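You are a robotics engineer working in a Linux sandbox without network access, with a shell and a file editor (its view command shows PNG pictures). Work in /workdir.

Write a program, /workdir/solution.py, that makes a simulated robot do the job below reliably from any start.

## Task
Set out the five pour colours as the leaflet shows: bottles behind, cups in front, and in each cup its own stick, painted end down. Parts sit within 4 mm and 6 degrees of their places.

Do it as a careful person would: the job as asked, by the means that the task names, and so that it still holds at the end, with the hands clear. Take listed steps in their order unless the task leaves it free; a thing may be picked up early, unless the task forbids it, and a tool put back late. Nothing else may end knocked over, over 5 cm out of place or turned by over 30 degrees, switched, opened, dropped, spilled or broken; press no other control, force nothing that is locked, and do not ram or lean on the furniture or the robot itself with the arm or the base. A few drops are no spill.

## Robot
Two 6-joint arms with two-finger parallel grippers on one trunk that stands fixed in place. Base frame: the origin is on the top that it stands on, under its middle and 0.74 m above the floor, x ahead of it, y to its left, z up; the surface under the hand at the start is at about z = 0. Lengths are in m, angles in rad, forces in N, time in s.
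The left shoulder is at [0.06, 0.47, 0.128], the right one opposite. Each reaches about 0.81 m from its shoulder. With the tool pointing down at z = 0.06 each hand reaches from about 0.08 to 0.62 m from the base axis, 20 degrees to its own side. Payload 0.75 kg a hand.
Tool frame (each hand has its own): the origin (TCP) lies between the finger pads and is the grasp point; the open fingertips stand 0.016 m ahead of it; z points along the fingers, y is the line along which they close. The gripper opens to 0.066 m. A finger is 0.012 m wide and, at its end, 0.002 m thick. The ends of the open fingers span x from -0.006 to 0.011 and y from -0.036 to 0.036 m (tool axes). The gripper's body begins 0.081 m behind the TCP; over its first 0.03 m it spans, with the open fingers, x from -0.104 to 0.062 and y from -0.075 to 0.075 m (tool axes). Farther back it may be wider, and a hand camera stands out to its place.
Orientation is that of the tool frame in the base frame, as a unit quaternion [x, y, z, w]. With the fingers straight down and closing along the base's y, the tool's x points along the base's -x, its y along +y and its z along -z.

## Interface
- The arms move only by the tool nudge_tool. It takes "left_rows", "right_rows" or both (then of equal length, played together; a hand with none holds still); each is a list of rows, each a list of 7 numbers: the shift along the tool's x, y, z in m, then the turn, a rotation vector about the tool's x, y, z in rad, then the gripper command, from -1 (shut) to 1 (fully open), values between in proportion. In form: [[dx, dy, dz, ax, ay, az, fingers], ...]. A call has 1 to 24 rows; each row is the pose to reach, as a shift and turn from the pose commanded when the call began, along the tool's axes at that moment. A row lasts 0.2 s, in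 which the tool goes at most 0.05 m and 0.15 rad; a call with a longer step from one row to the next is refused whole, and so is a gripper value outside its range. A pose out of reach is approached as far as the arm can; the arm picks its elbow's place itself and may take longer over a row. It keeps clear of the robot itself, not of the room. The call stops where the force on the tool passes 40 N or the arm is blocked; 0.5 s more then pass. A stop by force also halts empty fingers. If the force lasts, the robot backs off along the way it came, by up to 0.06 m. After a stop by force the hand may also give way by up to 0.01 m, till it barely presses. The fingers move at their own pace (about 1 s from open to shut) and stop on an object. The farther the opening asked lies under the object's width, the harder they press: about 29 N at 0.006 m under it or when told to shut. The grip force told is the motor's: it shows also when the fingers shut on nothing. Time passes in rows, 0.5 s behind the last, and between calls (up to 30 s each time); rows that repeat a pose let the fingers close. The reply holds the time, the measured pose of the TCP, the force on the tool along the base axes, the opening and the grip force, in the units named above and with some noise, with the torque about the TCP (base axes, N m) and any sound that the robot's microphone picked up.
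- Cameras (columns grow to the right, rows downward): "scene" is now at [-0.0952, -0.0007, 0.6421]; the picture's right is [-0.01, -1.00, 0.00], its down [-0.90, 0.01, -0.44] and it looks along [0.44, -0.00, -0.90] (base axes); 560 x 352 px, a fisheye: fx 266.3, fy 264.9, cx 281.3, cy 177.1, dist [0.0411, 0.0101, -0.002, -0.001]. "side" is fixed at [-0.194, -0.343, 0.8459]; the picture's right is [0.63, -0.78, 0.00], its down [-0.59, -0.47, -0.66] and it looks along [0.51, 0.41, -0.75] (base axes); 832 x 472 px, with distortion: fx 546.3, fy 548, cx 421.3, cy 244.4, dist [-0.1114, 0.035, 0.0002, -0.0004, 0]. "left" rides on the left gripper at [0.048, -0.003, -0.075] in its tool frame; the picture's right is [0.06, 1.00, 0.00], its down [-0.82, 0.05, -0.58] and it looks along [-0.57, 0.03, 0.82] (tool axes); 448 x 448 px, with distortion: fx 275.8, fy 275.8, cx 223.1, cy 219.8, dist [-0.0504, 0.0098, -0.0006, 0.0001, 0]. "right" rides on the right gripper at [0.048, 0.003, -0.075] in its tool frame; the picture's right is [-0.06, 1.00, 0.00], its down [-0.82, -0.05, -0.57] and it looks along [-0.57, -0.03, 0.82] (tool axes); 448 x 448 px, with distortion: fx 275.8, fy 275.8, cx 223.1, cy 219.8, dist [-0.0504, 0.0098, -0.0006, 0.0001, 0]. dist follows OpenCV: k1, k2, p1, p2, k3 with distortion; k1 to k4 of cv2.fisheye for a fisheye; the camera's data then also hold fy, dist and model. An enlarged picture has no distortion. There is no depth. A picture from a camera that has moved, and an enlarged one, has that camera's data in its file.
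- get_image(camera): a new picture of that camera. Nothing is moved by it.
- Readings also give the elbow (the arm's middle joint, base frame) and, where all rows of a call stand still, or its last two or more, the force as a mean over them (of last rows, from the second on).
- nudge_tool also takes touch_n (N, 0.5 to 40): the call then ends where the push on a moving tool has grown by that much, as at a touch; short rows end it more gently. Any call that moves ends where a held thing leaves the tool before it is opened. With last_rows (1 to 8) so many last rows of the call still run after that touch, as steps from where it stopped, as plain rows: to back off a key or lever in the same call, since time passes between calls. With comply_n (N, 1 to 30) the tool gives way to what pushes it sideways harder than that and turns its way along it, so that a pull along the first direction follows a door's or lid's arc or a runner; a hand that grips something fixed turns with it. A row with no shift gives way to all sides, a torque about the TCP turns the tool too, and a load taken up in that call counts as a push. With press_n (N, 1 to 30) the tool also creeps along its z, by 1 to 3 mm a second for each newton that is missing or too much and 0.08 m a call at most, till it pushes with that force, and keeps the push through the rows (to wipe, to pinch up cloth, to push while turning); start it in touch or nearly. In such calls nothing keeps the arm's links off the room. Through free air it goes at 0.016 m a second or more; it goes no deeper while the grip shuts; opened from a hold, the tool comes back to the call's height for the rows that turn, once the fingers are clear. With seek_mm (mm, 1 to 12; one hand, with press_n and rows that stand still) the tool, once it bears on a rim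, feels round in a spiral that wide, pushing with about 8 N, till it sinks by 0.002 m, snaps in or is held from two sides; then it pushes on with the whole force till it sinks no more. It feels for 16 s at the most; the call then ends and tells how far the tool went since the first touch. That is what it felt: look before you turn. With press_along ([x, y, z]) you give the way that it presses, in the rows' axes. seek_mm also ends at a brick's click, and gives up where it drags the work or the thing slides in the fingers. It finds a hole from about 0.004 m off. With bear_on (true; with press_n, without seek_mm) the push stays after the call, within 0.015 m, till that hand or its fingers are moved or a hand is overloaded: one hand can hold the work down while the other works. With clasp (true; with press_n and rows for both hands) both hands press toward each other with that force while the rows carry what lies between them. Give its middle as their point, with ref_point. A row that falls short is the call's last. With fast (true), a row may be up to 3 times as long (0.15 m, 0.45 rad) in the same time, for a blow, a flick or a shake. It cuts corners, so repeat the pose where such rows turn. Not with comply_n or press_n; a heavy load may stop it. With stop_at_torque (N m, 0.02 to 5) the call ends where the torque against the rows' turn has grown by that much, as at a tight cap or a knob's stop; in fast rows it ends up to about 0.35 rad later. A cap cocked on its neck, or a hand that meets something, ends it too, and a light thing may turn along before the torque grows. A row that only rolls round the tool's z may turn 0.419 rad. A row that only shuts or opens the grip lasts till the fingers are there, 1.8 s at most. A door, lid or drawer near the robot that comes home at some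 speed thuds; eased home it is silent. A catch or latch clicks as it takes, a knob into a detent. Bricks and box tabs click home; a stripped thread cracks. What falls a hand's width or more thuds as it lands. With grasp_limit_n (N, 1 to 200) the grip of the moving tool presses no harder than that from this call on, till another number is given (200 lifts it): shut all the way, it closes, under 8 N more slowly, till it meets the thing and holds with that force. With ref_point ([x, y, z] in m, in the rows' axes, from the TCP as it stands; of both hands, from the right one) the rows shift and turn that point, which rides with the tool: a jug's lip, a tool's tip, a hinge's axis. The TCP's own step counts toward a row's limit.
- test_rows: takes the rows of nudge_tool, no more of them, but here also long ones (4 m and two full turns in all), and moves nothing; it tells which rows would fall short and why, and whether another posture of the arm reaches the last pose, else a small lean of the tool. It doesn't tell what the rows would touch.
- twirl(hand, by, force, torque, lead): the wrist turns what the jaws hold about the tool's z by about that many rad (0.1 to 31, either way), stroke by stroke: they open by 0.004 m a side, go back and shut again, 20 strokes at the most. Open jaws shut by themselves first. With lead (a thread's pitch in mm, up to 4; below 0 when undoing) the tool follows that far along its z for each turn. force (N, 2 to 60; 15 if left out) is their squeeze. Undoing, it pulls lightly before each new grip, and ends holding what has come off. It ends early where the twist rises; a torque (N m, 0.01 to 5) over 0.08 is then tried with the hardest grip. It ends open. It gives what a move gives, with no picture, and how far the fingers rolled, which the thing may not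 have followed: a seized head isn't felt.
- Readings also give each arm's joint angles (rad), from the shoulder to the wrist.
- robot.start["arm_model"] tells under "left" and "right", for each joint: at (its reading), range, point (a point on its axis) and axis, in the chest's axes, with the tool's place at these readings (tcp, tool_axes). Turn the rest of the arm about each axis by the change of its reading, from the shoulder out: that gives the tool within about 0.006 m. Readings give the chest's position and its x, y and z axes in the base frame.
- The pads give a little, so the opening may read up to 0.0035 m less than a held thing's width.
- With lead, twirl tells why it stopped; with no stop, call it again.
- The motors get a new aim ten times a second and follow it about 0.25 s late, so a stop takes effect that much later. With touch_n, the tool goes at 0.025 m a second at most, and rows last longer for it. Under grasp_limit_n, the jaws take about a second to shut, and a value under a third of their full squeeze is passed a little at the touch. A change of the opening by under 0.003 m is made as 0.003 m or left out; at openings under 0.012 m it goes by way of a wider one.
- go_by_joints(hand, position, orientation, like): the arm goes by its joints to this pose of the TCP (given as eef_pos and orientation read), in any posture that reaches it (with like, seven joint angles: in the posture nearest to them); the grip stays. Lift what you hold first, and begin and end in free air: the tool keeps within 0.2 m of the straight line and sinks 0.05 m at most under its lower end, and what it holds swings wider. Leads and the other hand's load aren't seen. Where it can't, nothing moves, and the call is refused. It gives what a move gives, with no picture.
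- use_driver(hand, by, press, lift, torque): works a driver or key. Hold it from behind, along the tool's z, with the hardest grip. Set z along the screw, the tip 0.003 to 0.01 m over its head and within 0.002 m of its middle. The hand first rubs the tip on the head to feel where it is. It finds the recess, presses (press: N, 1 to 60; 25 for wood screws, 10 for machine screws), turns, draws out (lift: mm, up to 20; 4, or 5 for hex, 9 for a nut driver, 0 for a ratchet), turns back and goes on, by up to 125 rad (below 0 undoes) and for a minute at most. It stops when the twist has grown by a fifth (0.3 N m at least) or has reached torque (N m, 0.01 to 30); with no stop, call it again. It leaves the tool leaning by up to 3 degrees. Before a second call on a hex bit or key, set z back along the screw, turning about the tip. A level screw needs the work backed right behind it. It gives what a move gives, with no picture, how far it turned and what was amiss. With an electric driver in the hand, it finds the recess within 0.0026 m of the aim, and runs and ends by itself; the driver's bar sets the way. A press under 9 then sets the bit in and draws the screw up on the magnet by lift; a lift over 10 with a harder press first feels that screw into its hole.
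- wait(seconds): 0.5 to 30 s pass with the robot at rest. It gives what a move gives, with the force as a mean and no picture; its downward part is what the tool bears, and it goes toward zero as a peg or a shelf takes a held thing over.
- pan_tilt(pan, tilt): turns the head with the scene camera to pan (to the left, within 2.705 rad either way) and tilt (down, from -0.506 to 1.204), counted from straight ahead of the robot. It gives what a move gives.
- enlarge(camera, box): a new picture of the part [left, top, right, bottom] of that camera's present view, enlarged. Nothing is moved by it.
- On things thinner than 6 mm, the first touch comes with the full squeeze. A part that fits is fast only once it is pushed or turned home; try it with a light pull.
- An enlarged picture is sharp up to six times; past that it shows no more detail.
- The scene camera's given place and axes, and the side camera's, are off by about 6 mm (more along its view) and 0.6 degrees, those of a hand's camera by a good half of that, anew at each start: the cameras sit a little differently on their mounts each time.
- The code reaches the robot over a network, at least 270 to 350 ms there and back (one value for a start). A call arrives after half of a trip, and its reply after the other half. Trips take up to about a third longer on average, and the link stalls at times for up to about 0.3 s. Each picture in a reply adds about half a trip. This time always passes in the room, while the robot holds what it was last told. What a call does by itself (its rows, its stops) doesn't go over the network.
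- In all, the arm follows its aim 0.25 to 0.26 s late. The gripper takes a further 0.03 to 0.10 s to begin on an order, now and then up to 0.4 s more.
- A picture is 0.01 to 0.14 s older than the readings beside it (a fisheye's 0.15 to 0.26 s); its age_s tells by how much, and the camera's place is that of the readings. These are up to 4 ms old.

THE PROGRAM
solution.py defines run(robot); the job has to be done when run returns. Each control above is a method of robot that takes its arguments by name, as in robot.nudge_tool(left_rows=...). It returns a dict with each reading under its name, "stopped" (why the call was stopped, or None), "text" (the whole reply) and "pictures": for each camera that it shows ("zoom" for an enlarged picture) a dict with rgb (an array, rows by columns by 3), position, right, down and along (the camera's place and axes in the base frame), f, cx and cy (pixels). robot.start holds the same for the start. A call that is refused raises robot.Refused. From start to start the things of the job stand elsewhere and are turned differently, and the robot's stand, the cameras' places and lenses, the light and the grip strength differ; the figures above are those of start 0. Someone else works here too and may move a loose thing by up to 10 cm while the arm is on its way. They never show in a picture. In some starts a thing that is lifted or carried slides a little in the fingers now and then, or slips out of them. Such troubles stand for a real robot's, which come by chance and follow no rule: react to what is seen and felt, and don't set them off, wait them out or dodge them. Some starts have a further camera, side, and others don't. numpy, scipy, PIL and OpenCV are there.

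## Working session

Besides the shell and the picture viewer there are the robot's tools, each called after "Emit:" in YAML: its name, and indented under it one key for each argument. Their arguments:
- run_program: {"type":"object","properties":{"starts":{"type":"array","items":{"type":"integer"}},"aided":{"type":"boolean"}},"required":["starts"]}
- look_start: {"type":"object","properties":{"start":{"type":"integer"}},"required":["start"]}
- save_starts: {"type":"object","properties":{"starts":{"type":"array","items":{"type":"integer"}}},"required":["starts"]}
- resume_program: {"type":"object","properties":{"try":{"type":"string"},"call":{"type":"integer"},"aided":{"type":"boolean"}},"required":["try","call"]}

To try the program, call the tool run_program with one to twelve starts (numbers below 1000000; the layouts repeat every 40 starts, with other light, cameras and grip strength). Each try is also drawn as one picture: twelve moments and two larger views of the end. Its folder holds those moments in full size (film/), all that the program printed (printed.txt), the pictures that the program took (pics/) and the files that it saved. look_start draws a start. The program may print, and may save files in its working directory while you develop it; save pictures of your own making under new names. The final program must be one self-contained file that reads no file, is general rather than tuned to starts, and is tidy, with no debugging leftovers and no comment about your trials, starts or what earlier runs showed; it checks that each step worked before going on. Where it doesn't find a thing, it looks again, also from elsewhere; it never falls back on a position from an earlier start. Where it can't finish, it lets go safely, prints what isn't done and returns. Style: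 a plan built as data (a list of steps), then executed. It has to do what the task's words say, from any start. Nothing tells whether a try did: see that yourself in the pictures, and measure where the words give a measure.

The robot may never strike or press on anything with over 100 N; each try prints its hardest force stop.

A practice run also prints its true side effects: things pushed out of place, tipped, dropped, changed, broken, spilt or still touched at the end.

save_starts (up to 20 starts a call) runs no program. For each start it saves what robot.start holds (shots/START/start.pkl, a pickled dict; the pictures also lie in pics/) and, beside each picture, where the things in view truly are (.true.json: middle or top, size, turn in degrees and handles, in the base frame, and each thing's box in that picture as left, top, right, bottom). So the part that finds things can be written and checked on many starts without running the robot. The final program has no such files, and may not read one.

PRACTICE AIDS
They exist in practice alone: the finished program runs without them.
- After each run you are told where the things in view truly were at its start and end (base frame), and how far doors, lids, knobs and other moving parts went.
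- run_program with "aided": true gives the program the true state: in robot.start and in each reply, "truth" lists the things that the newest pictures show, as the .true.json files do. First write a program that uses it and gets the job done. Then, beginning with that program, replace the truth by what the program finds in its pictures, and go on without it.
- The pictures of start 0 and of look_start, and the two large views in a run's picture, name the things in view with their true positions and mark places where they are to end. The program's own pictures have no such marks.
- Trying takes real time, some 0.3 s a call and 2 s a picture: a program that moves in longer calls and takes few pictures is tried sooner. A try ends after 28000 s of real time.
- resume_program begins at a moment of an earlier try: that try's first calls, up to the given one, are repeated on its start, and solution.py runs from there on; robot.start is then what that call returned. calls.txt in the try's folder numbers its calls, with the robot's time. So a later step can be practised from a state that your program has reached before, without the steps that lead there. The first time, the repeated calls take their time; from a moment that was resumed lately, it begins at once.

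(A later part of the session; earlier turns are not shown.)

```bash
cd /workdir; sed -n 1,420p solution.py
```

```text
"""Sets out the five pour colours on the tray as the leaflet shows: bottles, then cups, then sticks.

The head camera finds the tray, the leaflet and the things. The tray's rings then serve as a
calibration target for both arms, and every grasp and set-down is aimed by the hand's own camera.
What one arm cannot bring to its place is passed to the other: bottles and cups by way of the
table, sticks from hand to hand.
"""
import heapq
import itertools
from collections import namedtuple

import cv2
import numpy as np
from scipy.optimize import least_squares, linear_sum_assignment
from scipy.spatial.distance import cdist
from scipy.spatial.transform import Rotation

# A paint's tints as hue (degrees), its tolerance and least saturation; the two channels whose contrast shows it.
Paint = namedtuple("Paint", "tints channels")
PAINTS = {
    "copper": Paint([(13, 9, 0.26)], (0, 1)),
    "teal": Paint([(190, 22, 0.22)], (1, 0)),
    "violet": Paint([(261, 22, 0.22)], (2, 1)),
    "berry": Paint([(338, 14, 0.30)], (0, 1)),
    "gold": Paint([(38, 6, 0.57), (28, 7, 0.86)], (1, 2)),
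}
WOOD_HUE = 36

# The tray: x to the back, y to the left, origin on the table under its middle.
PITCH, BOARD_TOP, BOARD_HALF = 0.08, 0.012, (0.067, 0.205)
Ring = namedtuple("Ring", "x inner outer top")
RINGS = {"bottle": Ring(0.036, 0.0185, 0.0218, 0.040), "cup": Ring(-0.036, 0.0251, 0.0285, 0.034)}

# The things: origin at the foot, z along the axis; a stick's x is the normal of its face.
BOTTLE_R, BOTTLE_H, BOTTLE_HEEL, SHOULDER = 0.016, 0.104, 0.002, 0.0793
LABEL_FROM, LABEL_TO, CAP_R, CAP_FROM = 0.0105, 0.0507, 0.013, 0.0842
CUP_FOOT_R, CUP_TOP_R, CUP_RIM_R, CUP_BEAD, CUP_H, CUP_PAINT = 0.020, 0.028, 0.0298, 0.0011, 0.0693, 0.052
STICK_L, STICK_W, STICK_T, STICK_PAINT = 0.114, 0.014, 0.002, 0.062
PAINT_LEVELS = {"bottle": (0.008, 0.065), "cup": (0.028,), "stick": (0.03, 0.045)}
STICK_FOOT_Z, STICK_REST, STICK_LEAN = 0.0044, np.array([0, 0.0214, CUP_H]), np.radians(25)
RACK_TOP, RACK_FLOOR, RACK_HALF = 0.030, 0.006, (0.022, 0.105)

# The gripper, in tool axes: the middle of a pad, and the corners that the hand's camera sees of an open finger.
FULL_OPEN, PAD_X = 0.066, 0.003
FINGER_CORNERS = [(0.0083, 0.033, 0.017), (-0.0018, 0.033, 0.017), (0.0109, 0.045, -0.001), (-0.0137, 0.036, -0.019)]
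FINGER_SLICES = [0.017, 0.007, -0.005, -0.019, -0.037, -0.058, -0.08]
GRIPPER_BOXES = [((-0.023, -0.077, -0.105), (0.023, 0.077, -0.077)), ((-0.042, -0.026, -0.14), (0.029, 0.026, -0.083)),
                 ((-0.113, -0.026, -0.14), (-0.04, 0.026, -0.087)), ((0.022, -0.015, -0.093), (0.064, 0.015, -0.067))]

# The leaflet: origin in the middle of its foot edge. Its pictures show the five places from left to right,
# between the given spots (to the left, up the card).
CARD_HALF, CARD_LENGTH, CARD_LEAN = 0.21, 0.302, np.radians(29.5)
CARD_PLAN = ((-0.0742, 0.047), (-0.1962, 0.0885))
CARD_ROWS = [((-0.0885, 0.059), (-0.1835, 0.059)), ((-0.0885, 0.213), (-0.176, 0.2005)),
             ((0.0395, 0.221), (-0.0475, 0.208)), ((0.044, 0.076), (-0.042, 0.063))]

X, Y, Z = np.eye(3)


class Trouble(Exception):
    """A step did not work out; the message says what was seen or felt."""


# ---------------------------------------------------------------- geometry

def turn(vector):
    return cv2.Rodrigues(np.asarray(vector, float))[0]


def turn_of(R):
    return Rotation.from_matrix(R).as_rotvec()


def about(axis, angles):
    """Rotations about one axis by any number of angles."""
    K, angles = np.cross(np.eye(3), axis), np.asarray(angles, float)[..., None, None]
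    return np.eye(3) + np.sin(angles) * K + (1 - np.cos(angles)) * (K @ K)


def pose(position=(0, 0, 0), R=np.eye(3)):
    T = np.zeros(np.broadcast_shapes(np.shape(position)[:-1], R.shape[:-2]) + (4, 4))
    T[..., :3, :3], T[..., :3, 3], T[..., 3, 3] = R, position, 1
    return T


def inv(T):
    return np.linalg.inv(T)


def apply(T, points):
    """One pose applied to any array of points, or many poses to a list of points."""
    moved = np.asarray(points, float) @ np.swapaxes(T[..., :3, :3], -1, -2)
    return moved + (T[:3, 3] if T.ndim == 2 else T[..., None, :3, 3])


def shifted(T, shift):
    return pose(T[..., :3, 3] + shift, T[..., :3, :3])


def twist(six):
    return pose(six[:3], turn(six[3:]))


def offset(A, B):
    """The shift and the turn, in base axes, that lead from pose A to pose B."""
    return np.concatenate([B[..., :3, 3] - A[..., :3, 3], turn_of((B @ inv(A))[..., :3, :3])], -1)


def between(A, B, share):
    d = offset(A, B) * share
    return pose(A[:3, 3] + d[:3], turn(d[3:]) @ A[:3, :3])


def norm(v):
    return np.linalg.norm(v, axis=-1)


def unit(v):
    return v / (norm(v)[..., None] + 1e-12)


def swing(a, b):
    """The least rotation that takes direction a to direction b."""
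    axis = np.cross(a, b)
    return turn(unit(axis) * np.arctan2(norm(axis), np.dot(a, b)))


def lean_of(T):
    return np.arccos(np.clip(T[..., 2, 2], -1, 1))


def grid(*axes):
    return np.stack(np.meshgrid(*axes, indexing="ij"), -1).reshape(-1, len(axes))


def steps(half, step):
    n = int(np.ceil(half / step - 1e-9))
    return np.arange(-n, n + 1) * step


def circle(z, radius, n=24):
    a = np.arange(n) * 2 * np.pi / n
    return np.stack([radius * np.cos(a), radius * np.sin(a), np.full(n, z)], 1)


# A box or an upright cylinder in the axes T; a cylinder with a wall is a tube.
Solid = namedtuple("Solid", "T half radius wall", defaults=[0.0])


def box(T, centre, half):
    return Solid(T @ pose(centre), np.array(half), 0.0)


def cylinder(T, low, high, radius):
    return Solid(T @ pose([0, 0, (low + high) / 2]), np.array([0, 0, (high - low) / 2]), radius)


def distance(points, solids):
    """Signed distance of points to the nearest solid, for distances up to 0.1 m."""
    flat = points.reshape(-1, 3).astype(np.float32)
    nearest = np.full(len(flat), 0.1, np.float32)
    low, high = flat.min(0), flat.max(0)
    for T, half, radius, wall in solids:
        if norm(np.clip(T[:3, 3], low, high) - T[:3, 3]) > norm(half) + radius + 0.1:
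            continue
        T, half = T.astype(np.float32), half.astype(np.float32)
        x, y, z = np.abs(T[:3, :3].T @ (flat - T[:3, 3]).T) - half[:, None]
        across = np.hypot(np.maximum(x, 0), np.maximum(y, 0)) + np.minimum(np.maximum(x, y), 0) - radius
        across = np.maximum(across, -across - wall) if wall else across
        outside = np.hypot(np.maximum(across, 0), np.maximum(z, 0))
        nearest = np.minimum(nearest, outside + np.minimum(np.maximum(across, z), 0))
    return nearest.reshape(points.shape[:-1])


# ---------------------------------------------------------------- pictures

def sample(image, uv):
    flat = uv.reshape(-1, 2).astype(np.float32)
    padded = np.concatenate([flat, np.zeros((1024 - len(flat) % 1024, 2), np.float32)]).reshape(-1, 1024, 2)
    values = cv2.remap(image, padded, None, cv2.INTER_LINEAR, borderMode=cv2.BORDER_REPLICATE)
    return values.reshape((-1,) + image.shape[2:])[:len(flat)].reshape(uv.shape[:-1] + image.shape[2:])


def ramp(value, middle, width):
    return np.clip(0.5 + (value - middle) / width, 0, 1)


def camera_pose(picture):
    u, _, vt = np.linalg.svd(np.array([picture["right"], picture["down"], picture["along"]], float).T)
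    return pose(picture["position"], u @ vt)


class View:
    """A picture with its lens and pose, white-balanced so that the table is grey 1."""

    def __init__(self, picture, T, white=None):
        self.T = T
        self.f = np.array([picture["f"], picture.get("fy", picture["f"])], float)
        self.c = np.array([picture["cx"], picture["cy"]], float)
        self.lens, self.k = picture.get("model"), picture.get("dist")
        raw = np.asarray(picture["rgb"], np.float32)
        self.size = np.array(raw.shape[1::-1])
        self.white = self.table_colour(raw, white)
        self.rgb = raw / self.white
        self.maps = {}

    @property
    def eye(self):
        return self.T[:3, 3]

    def table_colour(self, raw, otherwise):
        uv = grid(np.arange(4, self.size[0], 8), np.arange(4, self.size[1], 8))
        ray = self.ray(uv)
        spot = self.eye - ray * self.eye[2] / np.minimum(ray[:, 2:], -1e-3)
        colours = raw[uv[:, 1], uv[:, 0]]
        grey = (colours.max(1) > 90) & (colours.min(1) > 0.76 * colours.max(1))
        table = grey & (abs(spot[:, 0] - 0.3) < 0.27) & (abs(spot[:, 1]) < 0.6)
        if table.sum() > 200:
            return np.median(colours[table], 0)
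        if otherwise is not None:
            return otherwise
        return np.median(colours[grey] if grey.any() else colours + 1, 0)

    def bend(self, xy):
        r2, k = (xy ** 2).sum(-1, keepdims=True), self.k
        if self.lens == "fisheye":
            r = np.sqrt(r2) + 1e-12
            t = np.arctan(r)
            return xy / r * t * (1 + k[0] * t ** 2 + k[1] * t ** 4 + k[2] * t ** 6 + k[3] * t ** 8)
        if self.lens is None:
            return xy
        r2, x, y = np.minimum(r2, 3), xy[..., :1], xy[..., 1:]
        skew = [2 * k[2] * x * y + k[3] * (r2 + 2 * x * x), k[2] * (r2 + 2 * y * y) + 2 * k[3] * x * y]
        return xy * (1 + k[0] * r2 + k[1] * r2 ** 2 + k[4] * r2 ** 3) + np.concatenate(skew, -1)

    def px(self, points):
        local = (np.asarray(points, float) - self.eye) @ self.T[:3, :3]
        return self.bend(local[..., :2] / np.maximum(local[..., 2:], 2e-3)) * self.f + self.c

    def ray(self, uv):
        bent = (np.asarray(uv, float) - self.c) / self.f
        xy = bent
        for _ in range(12 if self.lens else 0):
            xy = xy + bent - self.bend(xy)
        return np.concatenate([xy, np.ones_like(xy[..., :1])], -1) @ self.T[:3, :3].T

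    def on_level(self, uv, z):
        ray = self.ray(uv)
        return self.eye + ray * (z - self.eye[2]) / np.minimum(ray[..., 2:], -1e-3)

    def holds(self, uv, margin=3):
        return ((uv >= margin) & (uv <= self.size - 1 - margin)).all(-1)

    def scale(self, point):
        """Pixels to the metre at that point."""
        return self.f[0] / max((point - self.eye) @ self.T[:3, 2], 0.03)

    def map(self, name):
        if name not in self.maps:
            self.maps[name] = self.make_map(name)
        return self.maps[name]

    def make_map(self, name):
        if name == "soft":
            return cv2.GaussianBlur(self.rgb, (0, 0), 0.7)
        soft = self.map("soft")
        if name == "hsv":
            return cv2.cvtColor(soft, cv2.COLOR_RGB2HSV)
        if name == "light":
            return np.log((soft.min(2) + soft.mean(2)) / 2 + 0.13)
        if name == "any":
            return np.log(soft + 0.13) * 0.6
        if name == "dim":
            return -self.map("light")
        if name == "shade":
            return -np.minimum(soft.max(2), 0.7)
        if name == "warm":
            return (soft[..., 0] - soft[..., 2]) / (soft[..., 0] + soft[..., 2] + 0.1)
        if name == "robot":
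            dark = (soft.max(2) < 0.42) & (np.ptp(soft, axis=2) < 0.06)
            dark = cv2.morphologyEx(dark.astype(np.float32), cv2.MORPH_OPEN, np.ones((3, 3)))
            return cv2.dilate(cv2.morphologyEx(dark, cv2.MORPH_CLOSE, np.ones((7, 7))), np.ones((5, 5)))
        high, low = PAINTS[name].channels
        return (soft[..., high] - soft[..., low]) / (soft[..., high] + soft[..., low] + 0.1)

    def tint(self, hue, tolerance, least):
        h, s, v = self.map("hsv").transpose(2, 0, 1)
        near = 1 - ramp(abs((h - hue + 180) % 360 - 180), tolerance, 4)
        return near * ramp(s, least, 0.1) * ramp(s * v, 0.07, 0.04)

    def paint(self, colour):
        """How surely each pixel shows that paint."""
        if ("paint", colour) not in self.maps:
            self.maps["paint", colour] = np.max([self.tint(*tint) for tint in PAINTS[colour].tints], 0)
        return self.maps["paint", colour]

    def ridges(self, width):
        """Bright bands up to that many pixels wide."""
        size = int(2 * width + 5) | 1
        kernel = cv2.getStructuringElement(cv2.MORPH_ELLIPSE, (size, size))
        return np.minimum(cv2.morphologyEx(self.map("light"), cv2.MORPH_TOPHAT, kernel), 0.3) * (1 - self.map("robot"))


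# ---------------------------------------------------------------- fitting outlines to edges

# Points of an outline, its direction there, and the way across it in which the named map falls.
Edge = namedtuple("Edge", "points along across map")


class Fit(namedtuple("Fit", "T information matched visible")):
    @property
    def share(self):
        return self.matched / max(self.visible, 1)

    @property
    def merit(self):
        return self.matched - (self.visible - self.matched)


def hoop(z, radius, name, across, eye=None, side=0, n=48):
    """A circle round the axis; across is (outward, upward); side keeps the near (1) or far (-1) part."""
    points = circle(z, radius, n)
    outward = circle(0, 1, n)
    keep = np.ones(n, bool) if not side else side * (outward @ eye - radius) > 0
    return Edge(points[keep], np.cross(Z, outward)[keep], (across[0] * outward + across[1] * Z)[keep], name)


def bead(z, radius, thickness, eye):
    """Both borders of a round-edged rim as seen from the eye."""
    middle = hoop(z, radius, "any", (1, 0))
    across = unit(np.cross(middle.along, eye - middle.points))
    return [middle._replace(points=middle.points + side * thickness * across, across=side * across) for side in (-1, 1)]


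def line(start, end, across, name, n=10):
    points = np.linspace(start, end, n)
    return Edge(points, np.tile(unit(points[-1] - points[0]), (n, 1)), np.tile(across, (n, 1)), name)


def thickened(edge, thickness, eye):
    """The edge of a plate that is thick along x, moved to the face on which the eye sees it bound the plate."""
    behind = np.sign(((eye - edge.points) * edge.across).sum(1) * eye[0])
    return edge._replace(points=edge.points - np.outer(behind, X) * thickness / 2)


def flanks(low, high, name, eye, n=10):
    """The two lines that bound a cone from (z, radius) low to high, as seen from the eye."""
    slope = (high[1] - low[1]) / (high[0] - low[0])
    cosine = (low[1] + slope * (eye[2] - low[0])) / max(norm(eye[:2]), 1e-6)
    if abs(cosine) > 0.9:
        return []
    outward = [turn(Z * (np.arctan2(eye[1], eye[0]) + side * np.arccos(cosine))) @ X for side in (-1, 1)]
    return [line(o * low[1] + Z * low[0], o * high[1] + Z * high[0], o, name, n) for o in outward]


def unblocked(points, eye, solids):
    if not solids or not len(points):
        return np.ones(len(points), bool)
    way = eye - points
    along = np.minimum(np.geomspace(0.004, 0.2, 26), 0.8 * norm(way)[:, None])
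    return distance(points[:, None] + along[..., None] * unit(way)[:, None], solids).min(1) > 0


def project_outline(view, outline, T, solids):
    """The outline's visible points: model points, pixels, image normals and the names of their maps."""
    edges = outline(apply(inv(T), view.eye))
    points, along, across = (np.concatenate([edge[i] for edge in edges]) for i in range(3))
    names = np.concatenate([[edge.map] * len(edge.points) for edge in edges])
    uv = view.px(apply(T, points))
    normal = unit(view.px(apply(T, points + 1e-4 * along)) - uv)[:, ::-1] * [1, -1]
    normal *= np.sign(((view.px(apply(T, points + 1e-4 * across)) - uv) * normal).sum(1, keepdims=True))
    seen = view.holds(uv, 4) & ((sample(view.map("robot"), uv) < 0.2) | np.isin(names, ["any", "dim", "shade"]))
    seen[seen] = unblocked(apply(T, points[seen]), view.eye, solids)
    return points[seen], uv[seen], normal[seen], names[seen]


def fall(view, names, uv, normal, span=0.6):
    """How fast each point's map falls along its normal; uv may hold several places for each point."""
    rate = np.zeros(uv.shape[:-1])
    for name in set(names):
        own = names == name
        step = normal[own, None] * span
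        change = sample(view.map(name), uv[own] - step) - sample(view.map(name), uv[own] + step)
        rate[own] = norm(change) if name == "any" else change
    return rate * view.holds(uv)


def snap(view, outline, guesses, solids=(), span=0.6):
    """The guess at which the outline best lies on edges; the middle one is taken to show what is in sight."""
    points, _, normal, names = project_outline(view, outline, guesses[len(guesses) // 2], solids)
    if len(points) < 8:
        return guesses[len(guesses) // 2]
    uv = view.px(apply(guesses, points)).swapaxes(0, 1)
    return guesses[np.clip(fall(view, names, uv, normal, span), -0.03 * span, 0.1 * span).sum(0).argmax()]


def fit_outline(view, outline, T, frame, spread, solids=(), reaches=(3, 2, 1.5)):
    """Moves the outline onto the picture's edges; spread is the prior's, as shift and turn about frame."""
    start, six, prior = T, np.zeros(6), np.diag(1 / np.square(spread))
    for reach in reaches:
        points, uv, normal, names = project_outline(view, outline, T, solids)
        if len(points) < 8:
            return Fit(T, prior, 0, len(points))
        across = steps(reach + 0.25, 0.25)
        places = uv[:, None] + across[:, None] * normal[:, None]
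        beside = normal[:, None, ::-1] * [1, -1]
        rate = sum(fall(view, names, places + side * beside, normal) for side in (-1, 0, 1)) / 3
        peak = rate[:, 1:-1].argmax(1) + 1
        before, top, after = (rate[np.arange(len(peak)), peak + i] for i in (-1, 0, 1))
        found = uv + normal * (across[peak] + (before - after) / (8 * (before - 2 * top + after) - 1e-9))[:, None]
        strength = np.clip(top / 0.05, 0, 1) ** 2 * (top > 0.012) * (top >= before) * (top >= after)
        found[strength == 0] = uv[strength == 0]

        def miss(motion):
            return ((view.px(apply(frame @ twist(motion) @ inv(frame) @ start, points)) - found) * normal).sum(1)

        for _ in range(4):
            misses = miss(six)
            J = np.stack([(miss(six + d) - misses) / 1e-6 for d in np.eye(6) * 1e-6], 1)
            weight = strength / (1 + (3 * misses / reach) ** 2) * min(1, 40 / (strength.sum() + 1e-6)) / 0.3 ** 2
```

View /workdir/dev/ends_035.png

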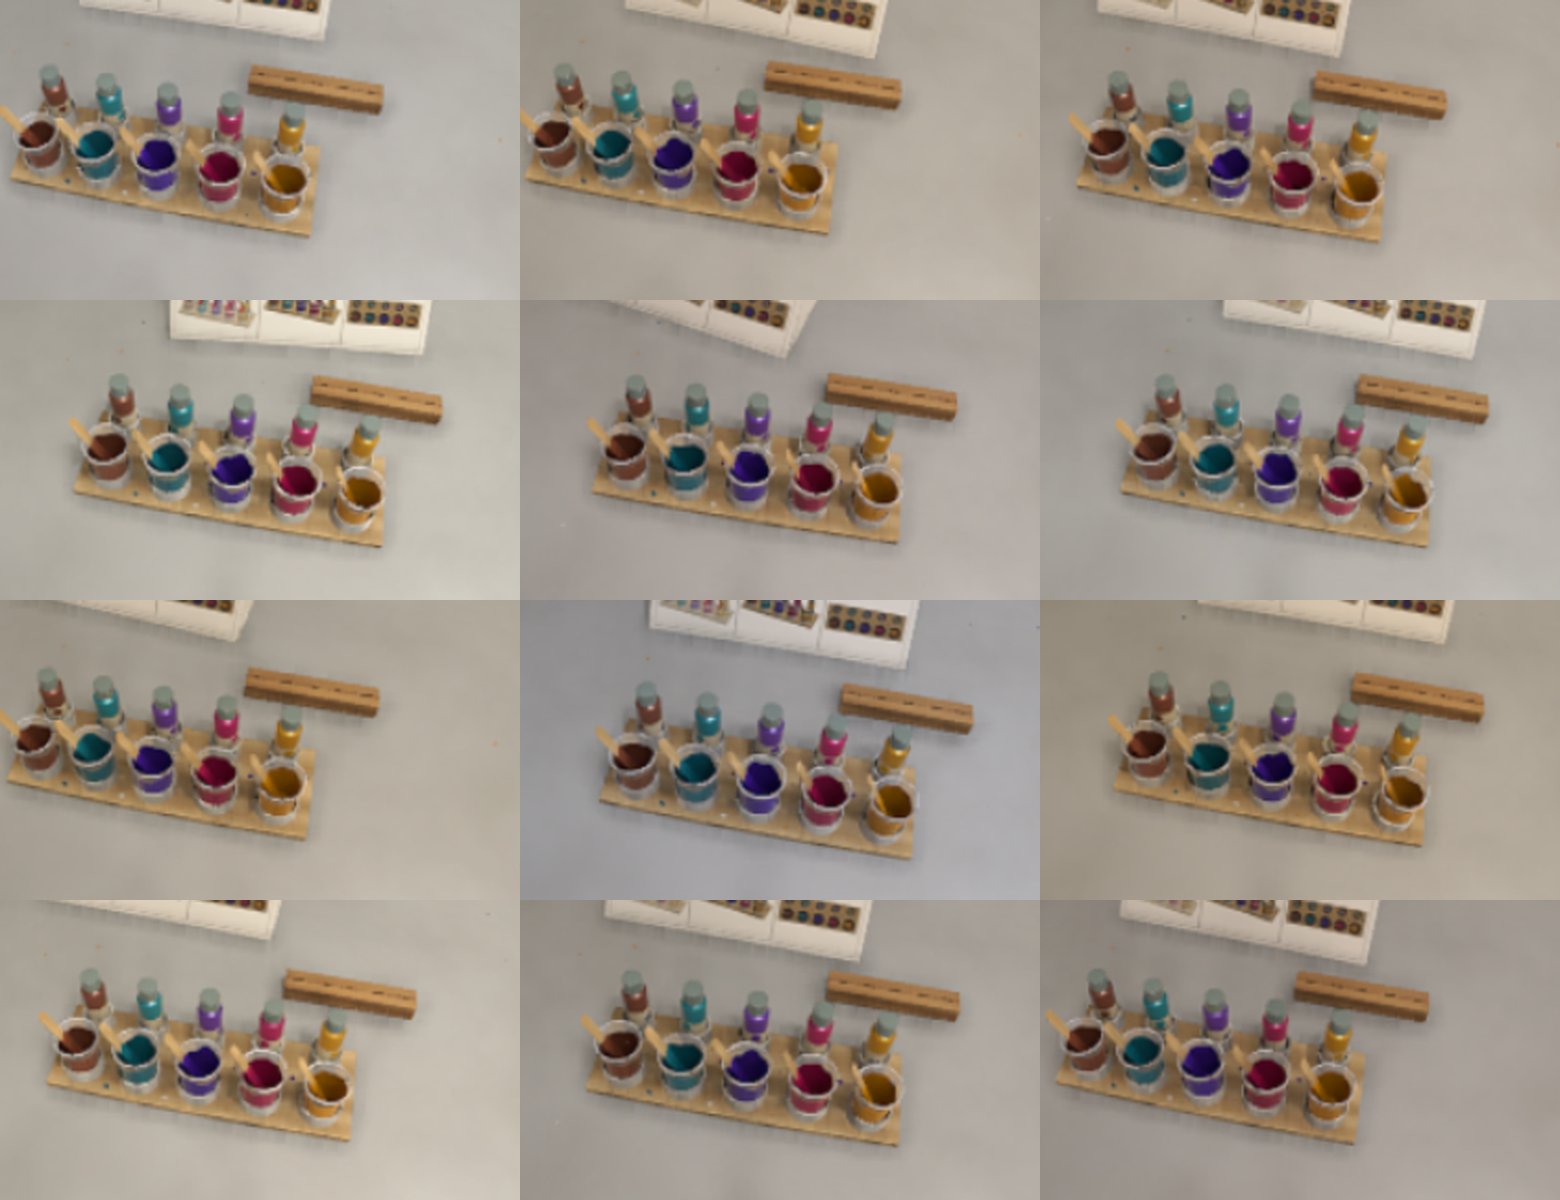

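```bash
cd /workdir; echo "--- suspicious words"; grep -nEi "truth|open\(|pickle|imwrite|\.save|debug|dbg|trial|start [0-9]|run [0-9]|TODO|earlier|time\.sleep|import os" solution.py; echo "--- prints"; grep -n "print(" solution.py; echo "--- comments"; grep -n "#" solution.py | cut -c1-150; echo "--- tail"; tail -175 solution.py; cmp solution.py runs/035_start129/solution.py && echo same as tried
```

```text
--- suspicious words
1225:        def is_open(match):
1230:            if match.score > bar and is_open(match):
1232:        return [match for match in matches if is_open(match)]
--- prints
2050:                print(f"While drawing back: {trouble}")
2073:                print(f"{what}: {trouble}")
2100:        print("Not done: nothing has been set out.")
2114:        print(f"Not done: the {step.colour} {step.kind} is not in its place.")
--- comments
18:# A paint's tints as hue (degrees), its tolerance and least saturation; the two channels whose contrast shows it.
29:# The tray: x to the back, y to the left, origin on the table under its middle.
34:# The things: origin at the foot, z along the axis; a stick's x is the normal of its face.
43:# The gripper, in tool axes: the middle of a pad, and the corners that the hand's camera sees of an open finger.
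50:# The leaflet: origin in the middle of its foot edge. Its pictures show the five places from left to right,
51:# between the given spots (to the left, up the card).
64:# ---------------------------------------------------------------- geometry
146:# A box or an upright cylinder in the axes T; a cylinder with a wall is a tube.
175:# ---------------------------------------------------------------- pictures
304:# ---------------------------------------------------------------- fitting outlines to edges
306:# Points of an outline, its direction there, and the way across it in which the named map falls.
427:# ---------------------------------------------------------------- shapes
644:# ---------------------------------------------------------------- the arms' build
733:# ---------------------------------------------------------------- an arm
735:# Spread of the faults that set the true tool off its reading: base pose, joint zeros, tool pose.
799:    # ---- moving
881:    # ---- seeing
925:# ---------------------------------------------------------------- finding things
933:# A stick that rests on a cup's floor and rim can swing about this point, and can hardly shift otherwise.
935:# How far a stick may be shifted and turned in its cup; the rest of the task's 4 mm is left for the cup.
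1280:        # The stick's foot shows only to an eye that looks steeply into the cup.
1328:# ---------------------------------------------------------------- planning grasps and routes
1330:# How a thing is handled: at what heights, how slanted, how turned and how deep in the fingers it may be gripped,
1331:# from how far the hand closes in, how wide it opens to take and to leave it, how wide the grip and how hard;
1332:# and, for a thing too flat to be aimed at, from what height the fingertips feel their way down to it.
1350:# Where a thing is to stand, and the shift from there to where it hovers before it is set down.
1478:    # A stick that is held by its faces is let go aslant, just above the table, so that it ends up flat.
1598:# ---------------------------------------------------------------- the job
1602:# A stick is let go with its foot down and its top just short of the rim, so that it tips over without skidding.
1604:# A bottle or cup comes to stand a little farther from the hand's camera than it is aimed, so the hand makes up for it.
1606:# How far askew a stick may be in its cup: as aimed for, at the most, and to be set right without taking it out.
1651:    # ---- getting about
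1691:    # ---- looking
1697:            # A stick is edge-on to the hand's camera, so the head looks at it.
1773:    # ---- skills
1923:    # ---- deciding
2032:    # ---- setbacks
2105:            # Sticks would be in the way of bottles and cups, so those that are missing get a second try first.
--- tail
                other, _ = relay(self.arms, thing, goal, solids, lambda spot: transfer(choices, thing, spot, solids))
            choice = cheapest([choice, other])
        choice = choice if choice.cost < np.inf else cheapest(choices)
        cramped = choice.cost == np.inf or lean_of(thing.T) > 0.8 and choices[0].cost > CRAMPED_COST
        if cramped and (self.drag(thing) or self.make_room(thing)):
            return
        if choice.cost == np.inf:
            thing.T = None
            raise Trouble(f"no hand can get at {thing}")
        self.pick(thing, choice)

    def make_room(self, thing):
        """Sets aside a bottle or empty cup that keeps the hands from the thing; tells whether it has done so."""
        scene, middle = self.scene, apply(thing.T, 0.05 * Z)
        filled = [stick.colour for stick in scene.things.values() if stick.T is not None and scene.in_cup(stick)]
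        others = [other for other in scene.things.values() if other is not thing and other.T is not None
                  and (other.kind == "bottle" or other.kind == "cup" and other.colour not in filled)]
        others.sort(key=lambda other: norm(other.T[:3, 3] - middle))

        def is_free(solids):
            return cheapest(grips(self.arms, thing, thing.T, handling(thing, thing.T), solids)).cost < CRAMPED_COST

        for count, other in enumerate(others[:4], 1):
            rest, solids = scene.solids(thing, *others[:count]), scene.solids(other)
            if is_free(rest):
                choices = grips(self.arms, other, other.T, handling(other, other.T), solids)
                for spot in free_spots(other, middle, solids + [cylinder(pose(middle), -0.05, 0.05, 0.12)], False):
                    choice = transfer(choices, other, spot, solids)
                    if choice.cost < 8 and is_free(rest + other.solids(spot.T)):
                        self.pick(other, choice)
                        self.place(choice.arm, spot, self.leaving(choice.arm, spot).grasp)
                        return True
                break
        return False

    def leaving(self, arm, goal):
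        return station(arm, arm.load.kind, goal, inv(arm.hold), arm.how.leave, self.obstacles(arm))

    def deliver(self, arm, goal):
        """Sets the load down at the goal or, where that is too hard, passes it on."""
        self.park(self.other(arm))
        thing, choice, solids = arm.load, self.leaving(arm, goal), self.scene.solids()
        if thing.kind == "stick" and choice.cost > FAIR_COST["stick"]:
            taking, place = meeting(arm, arm.hold, self.other(arm), goal, solids)
            if taking.cost < choice.cost:
                return self.hand_over(arm, place, taking)
        if choice.cost > FAIR_COST[thing.kind]:
            aside, spot = relay(self.arms, thing, goal, solids, lambda spot: self.leaving(arm, spot))
            if aside.cost < choice.cost:
                choice, goal = aside, spot
        if choice.cost < np.inf:
            self.place(arm, goal, choice.grasp)
        else:
            self.put_aside(arm)

    def is_done(self, step, askew=ASKEW_ALLOWED):
        thing = self.scene.things[step[:2]]
        if thing.T is None:
            return False
        if step.kind == "stick":
            return self.is_ready(step) and self.scene.askew(thing) < askew
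        return norm(apply(thing.T, 0.05 * Z) - apply(self.goal_of(step).T, 0.05 * Z)) < 0.005 and lean_of(thing.T) < 0.1

    def is_ready(self, step):
        """Whether a stick's cup is in its place, or nothing else is in the place of a bottle or cup."""
        if step.kind == "stick":
            return self.is_done(step._replace(kind="cup"))
        thing = self.scene.things[step[:2]]
        body = apply(self.goal_of(step).T, thing.spheres()[:, :3])
        return distance(body, self.scene.loose_solids(thing)).min() > 0.002

    def advance(self, step):
        """Does the next thing that the step needs; tells whether the step is done, or has to wait for another."""
        thing, goal, ready = self.scene.things[step[:2]], self.goal_of(step), self.is_ready(step)
        loaded = [arm for arm in self.arms if arm.load]
        if self.holder(thing) and ready:
            self.deliver(self.holder(thing), goal)
        elif loaded:
            self.put_aside(loaded[0])
            return not ready
        elif thing.T is None or set(self.scene.lost()) - set(self.sought):
            self.locate()
            if thing.T is None:
                raise Trouble(f"{thing} is not found")
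        elif self.is_done(step, ASKEW_AIMED) or not ready and lean_of(thing.T) < 0.8:
            return True
        elif self.is_done(step, ASKEW_MENDABLE):
            self.straighten(thing, goal)
        else:
            self.fetch(thing, goal)
        return self.is_done(step, ASKEW_AIMED)

    # ---- setbacks

    def recover(self):
        """Finds out what the hands still hold, and draws them back from whatever they are near."""
        reply = self.robot.wait(seconds=1.5)
        for arm in self.arms:
            arm.note(reply)
            arm.mishaps.append(arm.q)
            try:
                if arm.load and not arm.empty:
                    self.secure(arm)
                    continue
                arm.load = None
                if arm.opening == 0:
                    arm.set_fingers(min(arm.width + 0.025, FULL_OPEN))
                if arm.T[2, 3] < 0.17:
                    arm.glide(arm.T @ pose(-0.05 * Z))
            except (Trouble, self.robot.Refused) as trouble:
                print(f"While drawing back: {trouble}")

    def secure(self, arm):
        """Leaves the load where it is if it stands; else lifts it clear, and puts it aside if the hold is not seen."""
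        stick, seen = arm.load.kind == "stick", self.look_at_load(arm)
        T = arm.T @ arm.hold
        height = T[2, 3] - self.scene.floor(T[:3, 3])[2]
        if seen and not stick and height < 0.004 and lean_of(T) < 0.15:
            return self.leave(arm)
        rise = (0.08 if stick else 0.04) - height
        if rise > 0.005:
            arm.glide(shifted(arm.T, min(rise, 0.045) * Z))
        if not seen and self.find_hold(arm) is False:
            self.put_aside(arm)

    def persist(self, what, action):
        """Repeats the action till it tells that it is finished, recovering from a few setbacks on the way."""
        setbacks = 0
        for _ in range(4 * SETBACKS):
            try:
                if action():
                    return True
            except (Trouble, self.robot.Refused) as trouble:
                print(f"{what}: {trouble}")
                self.recover()
                setbacks += 1
                if setbacks == SETBACKS:
                    break
        return False

    def carry_out(self, step):
        if not self.is_done(step) and self.is_ready(step):
            self.persist(f"{step.colour} {step.kind}", lambda: self.advance(step))

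    def inspect(self):
        """Empties the hands, clears them away and looks the whole table over."""
        for arm in self.arms:
            if arm.load:
                self.put_aside(arm)
        for thing in self.scene.things.values():
            if thing.T is not None and self.scene.in_cup(thing):
                self.look_in_cup(thing)
        self.park(*self.arms)
        self.scene.review(self.arm_solids())
        return True


def run(robot):
    job = Job(robot)
    if not job.persist("getting ready", job.prepare):
        print("Not done: nothing has been set out.")
        return
    plan = make_plan(job.scene)
    for attempt in range(ROUNDS):
        for step in plan:
            # Sticks would be in the way of bottles and cups, so those that are missing get a second try first.
            missing = any(other.kind != "stick" and not job.is_done(other) for other in plan)
            if attempt or step.kind != "stick" or not missing:
                job.carry_out(step)
        job.persist("looking over", job.inspect)
        undone = [step for step in plan if not job.is_done(step)]
        if not undone:
            break
    for step in undone:
        print(f"Not done: the {step.colour} {step.kind} is not in its place.")
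same as tried
```

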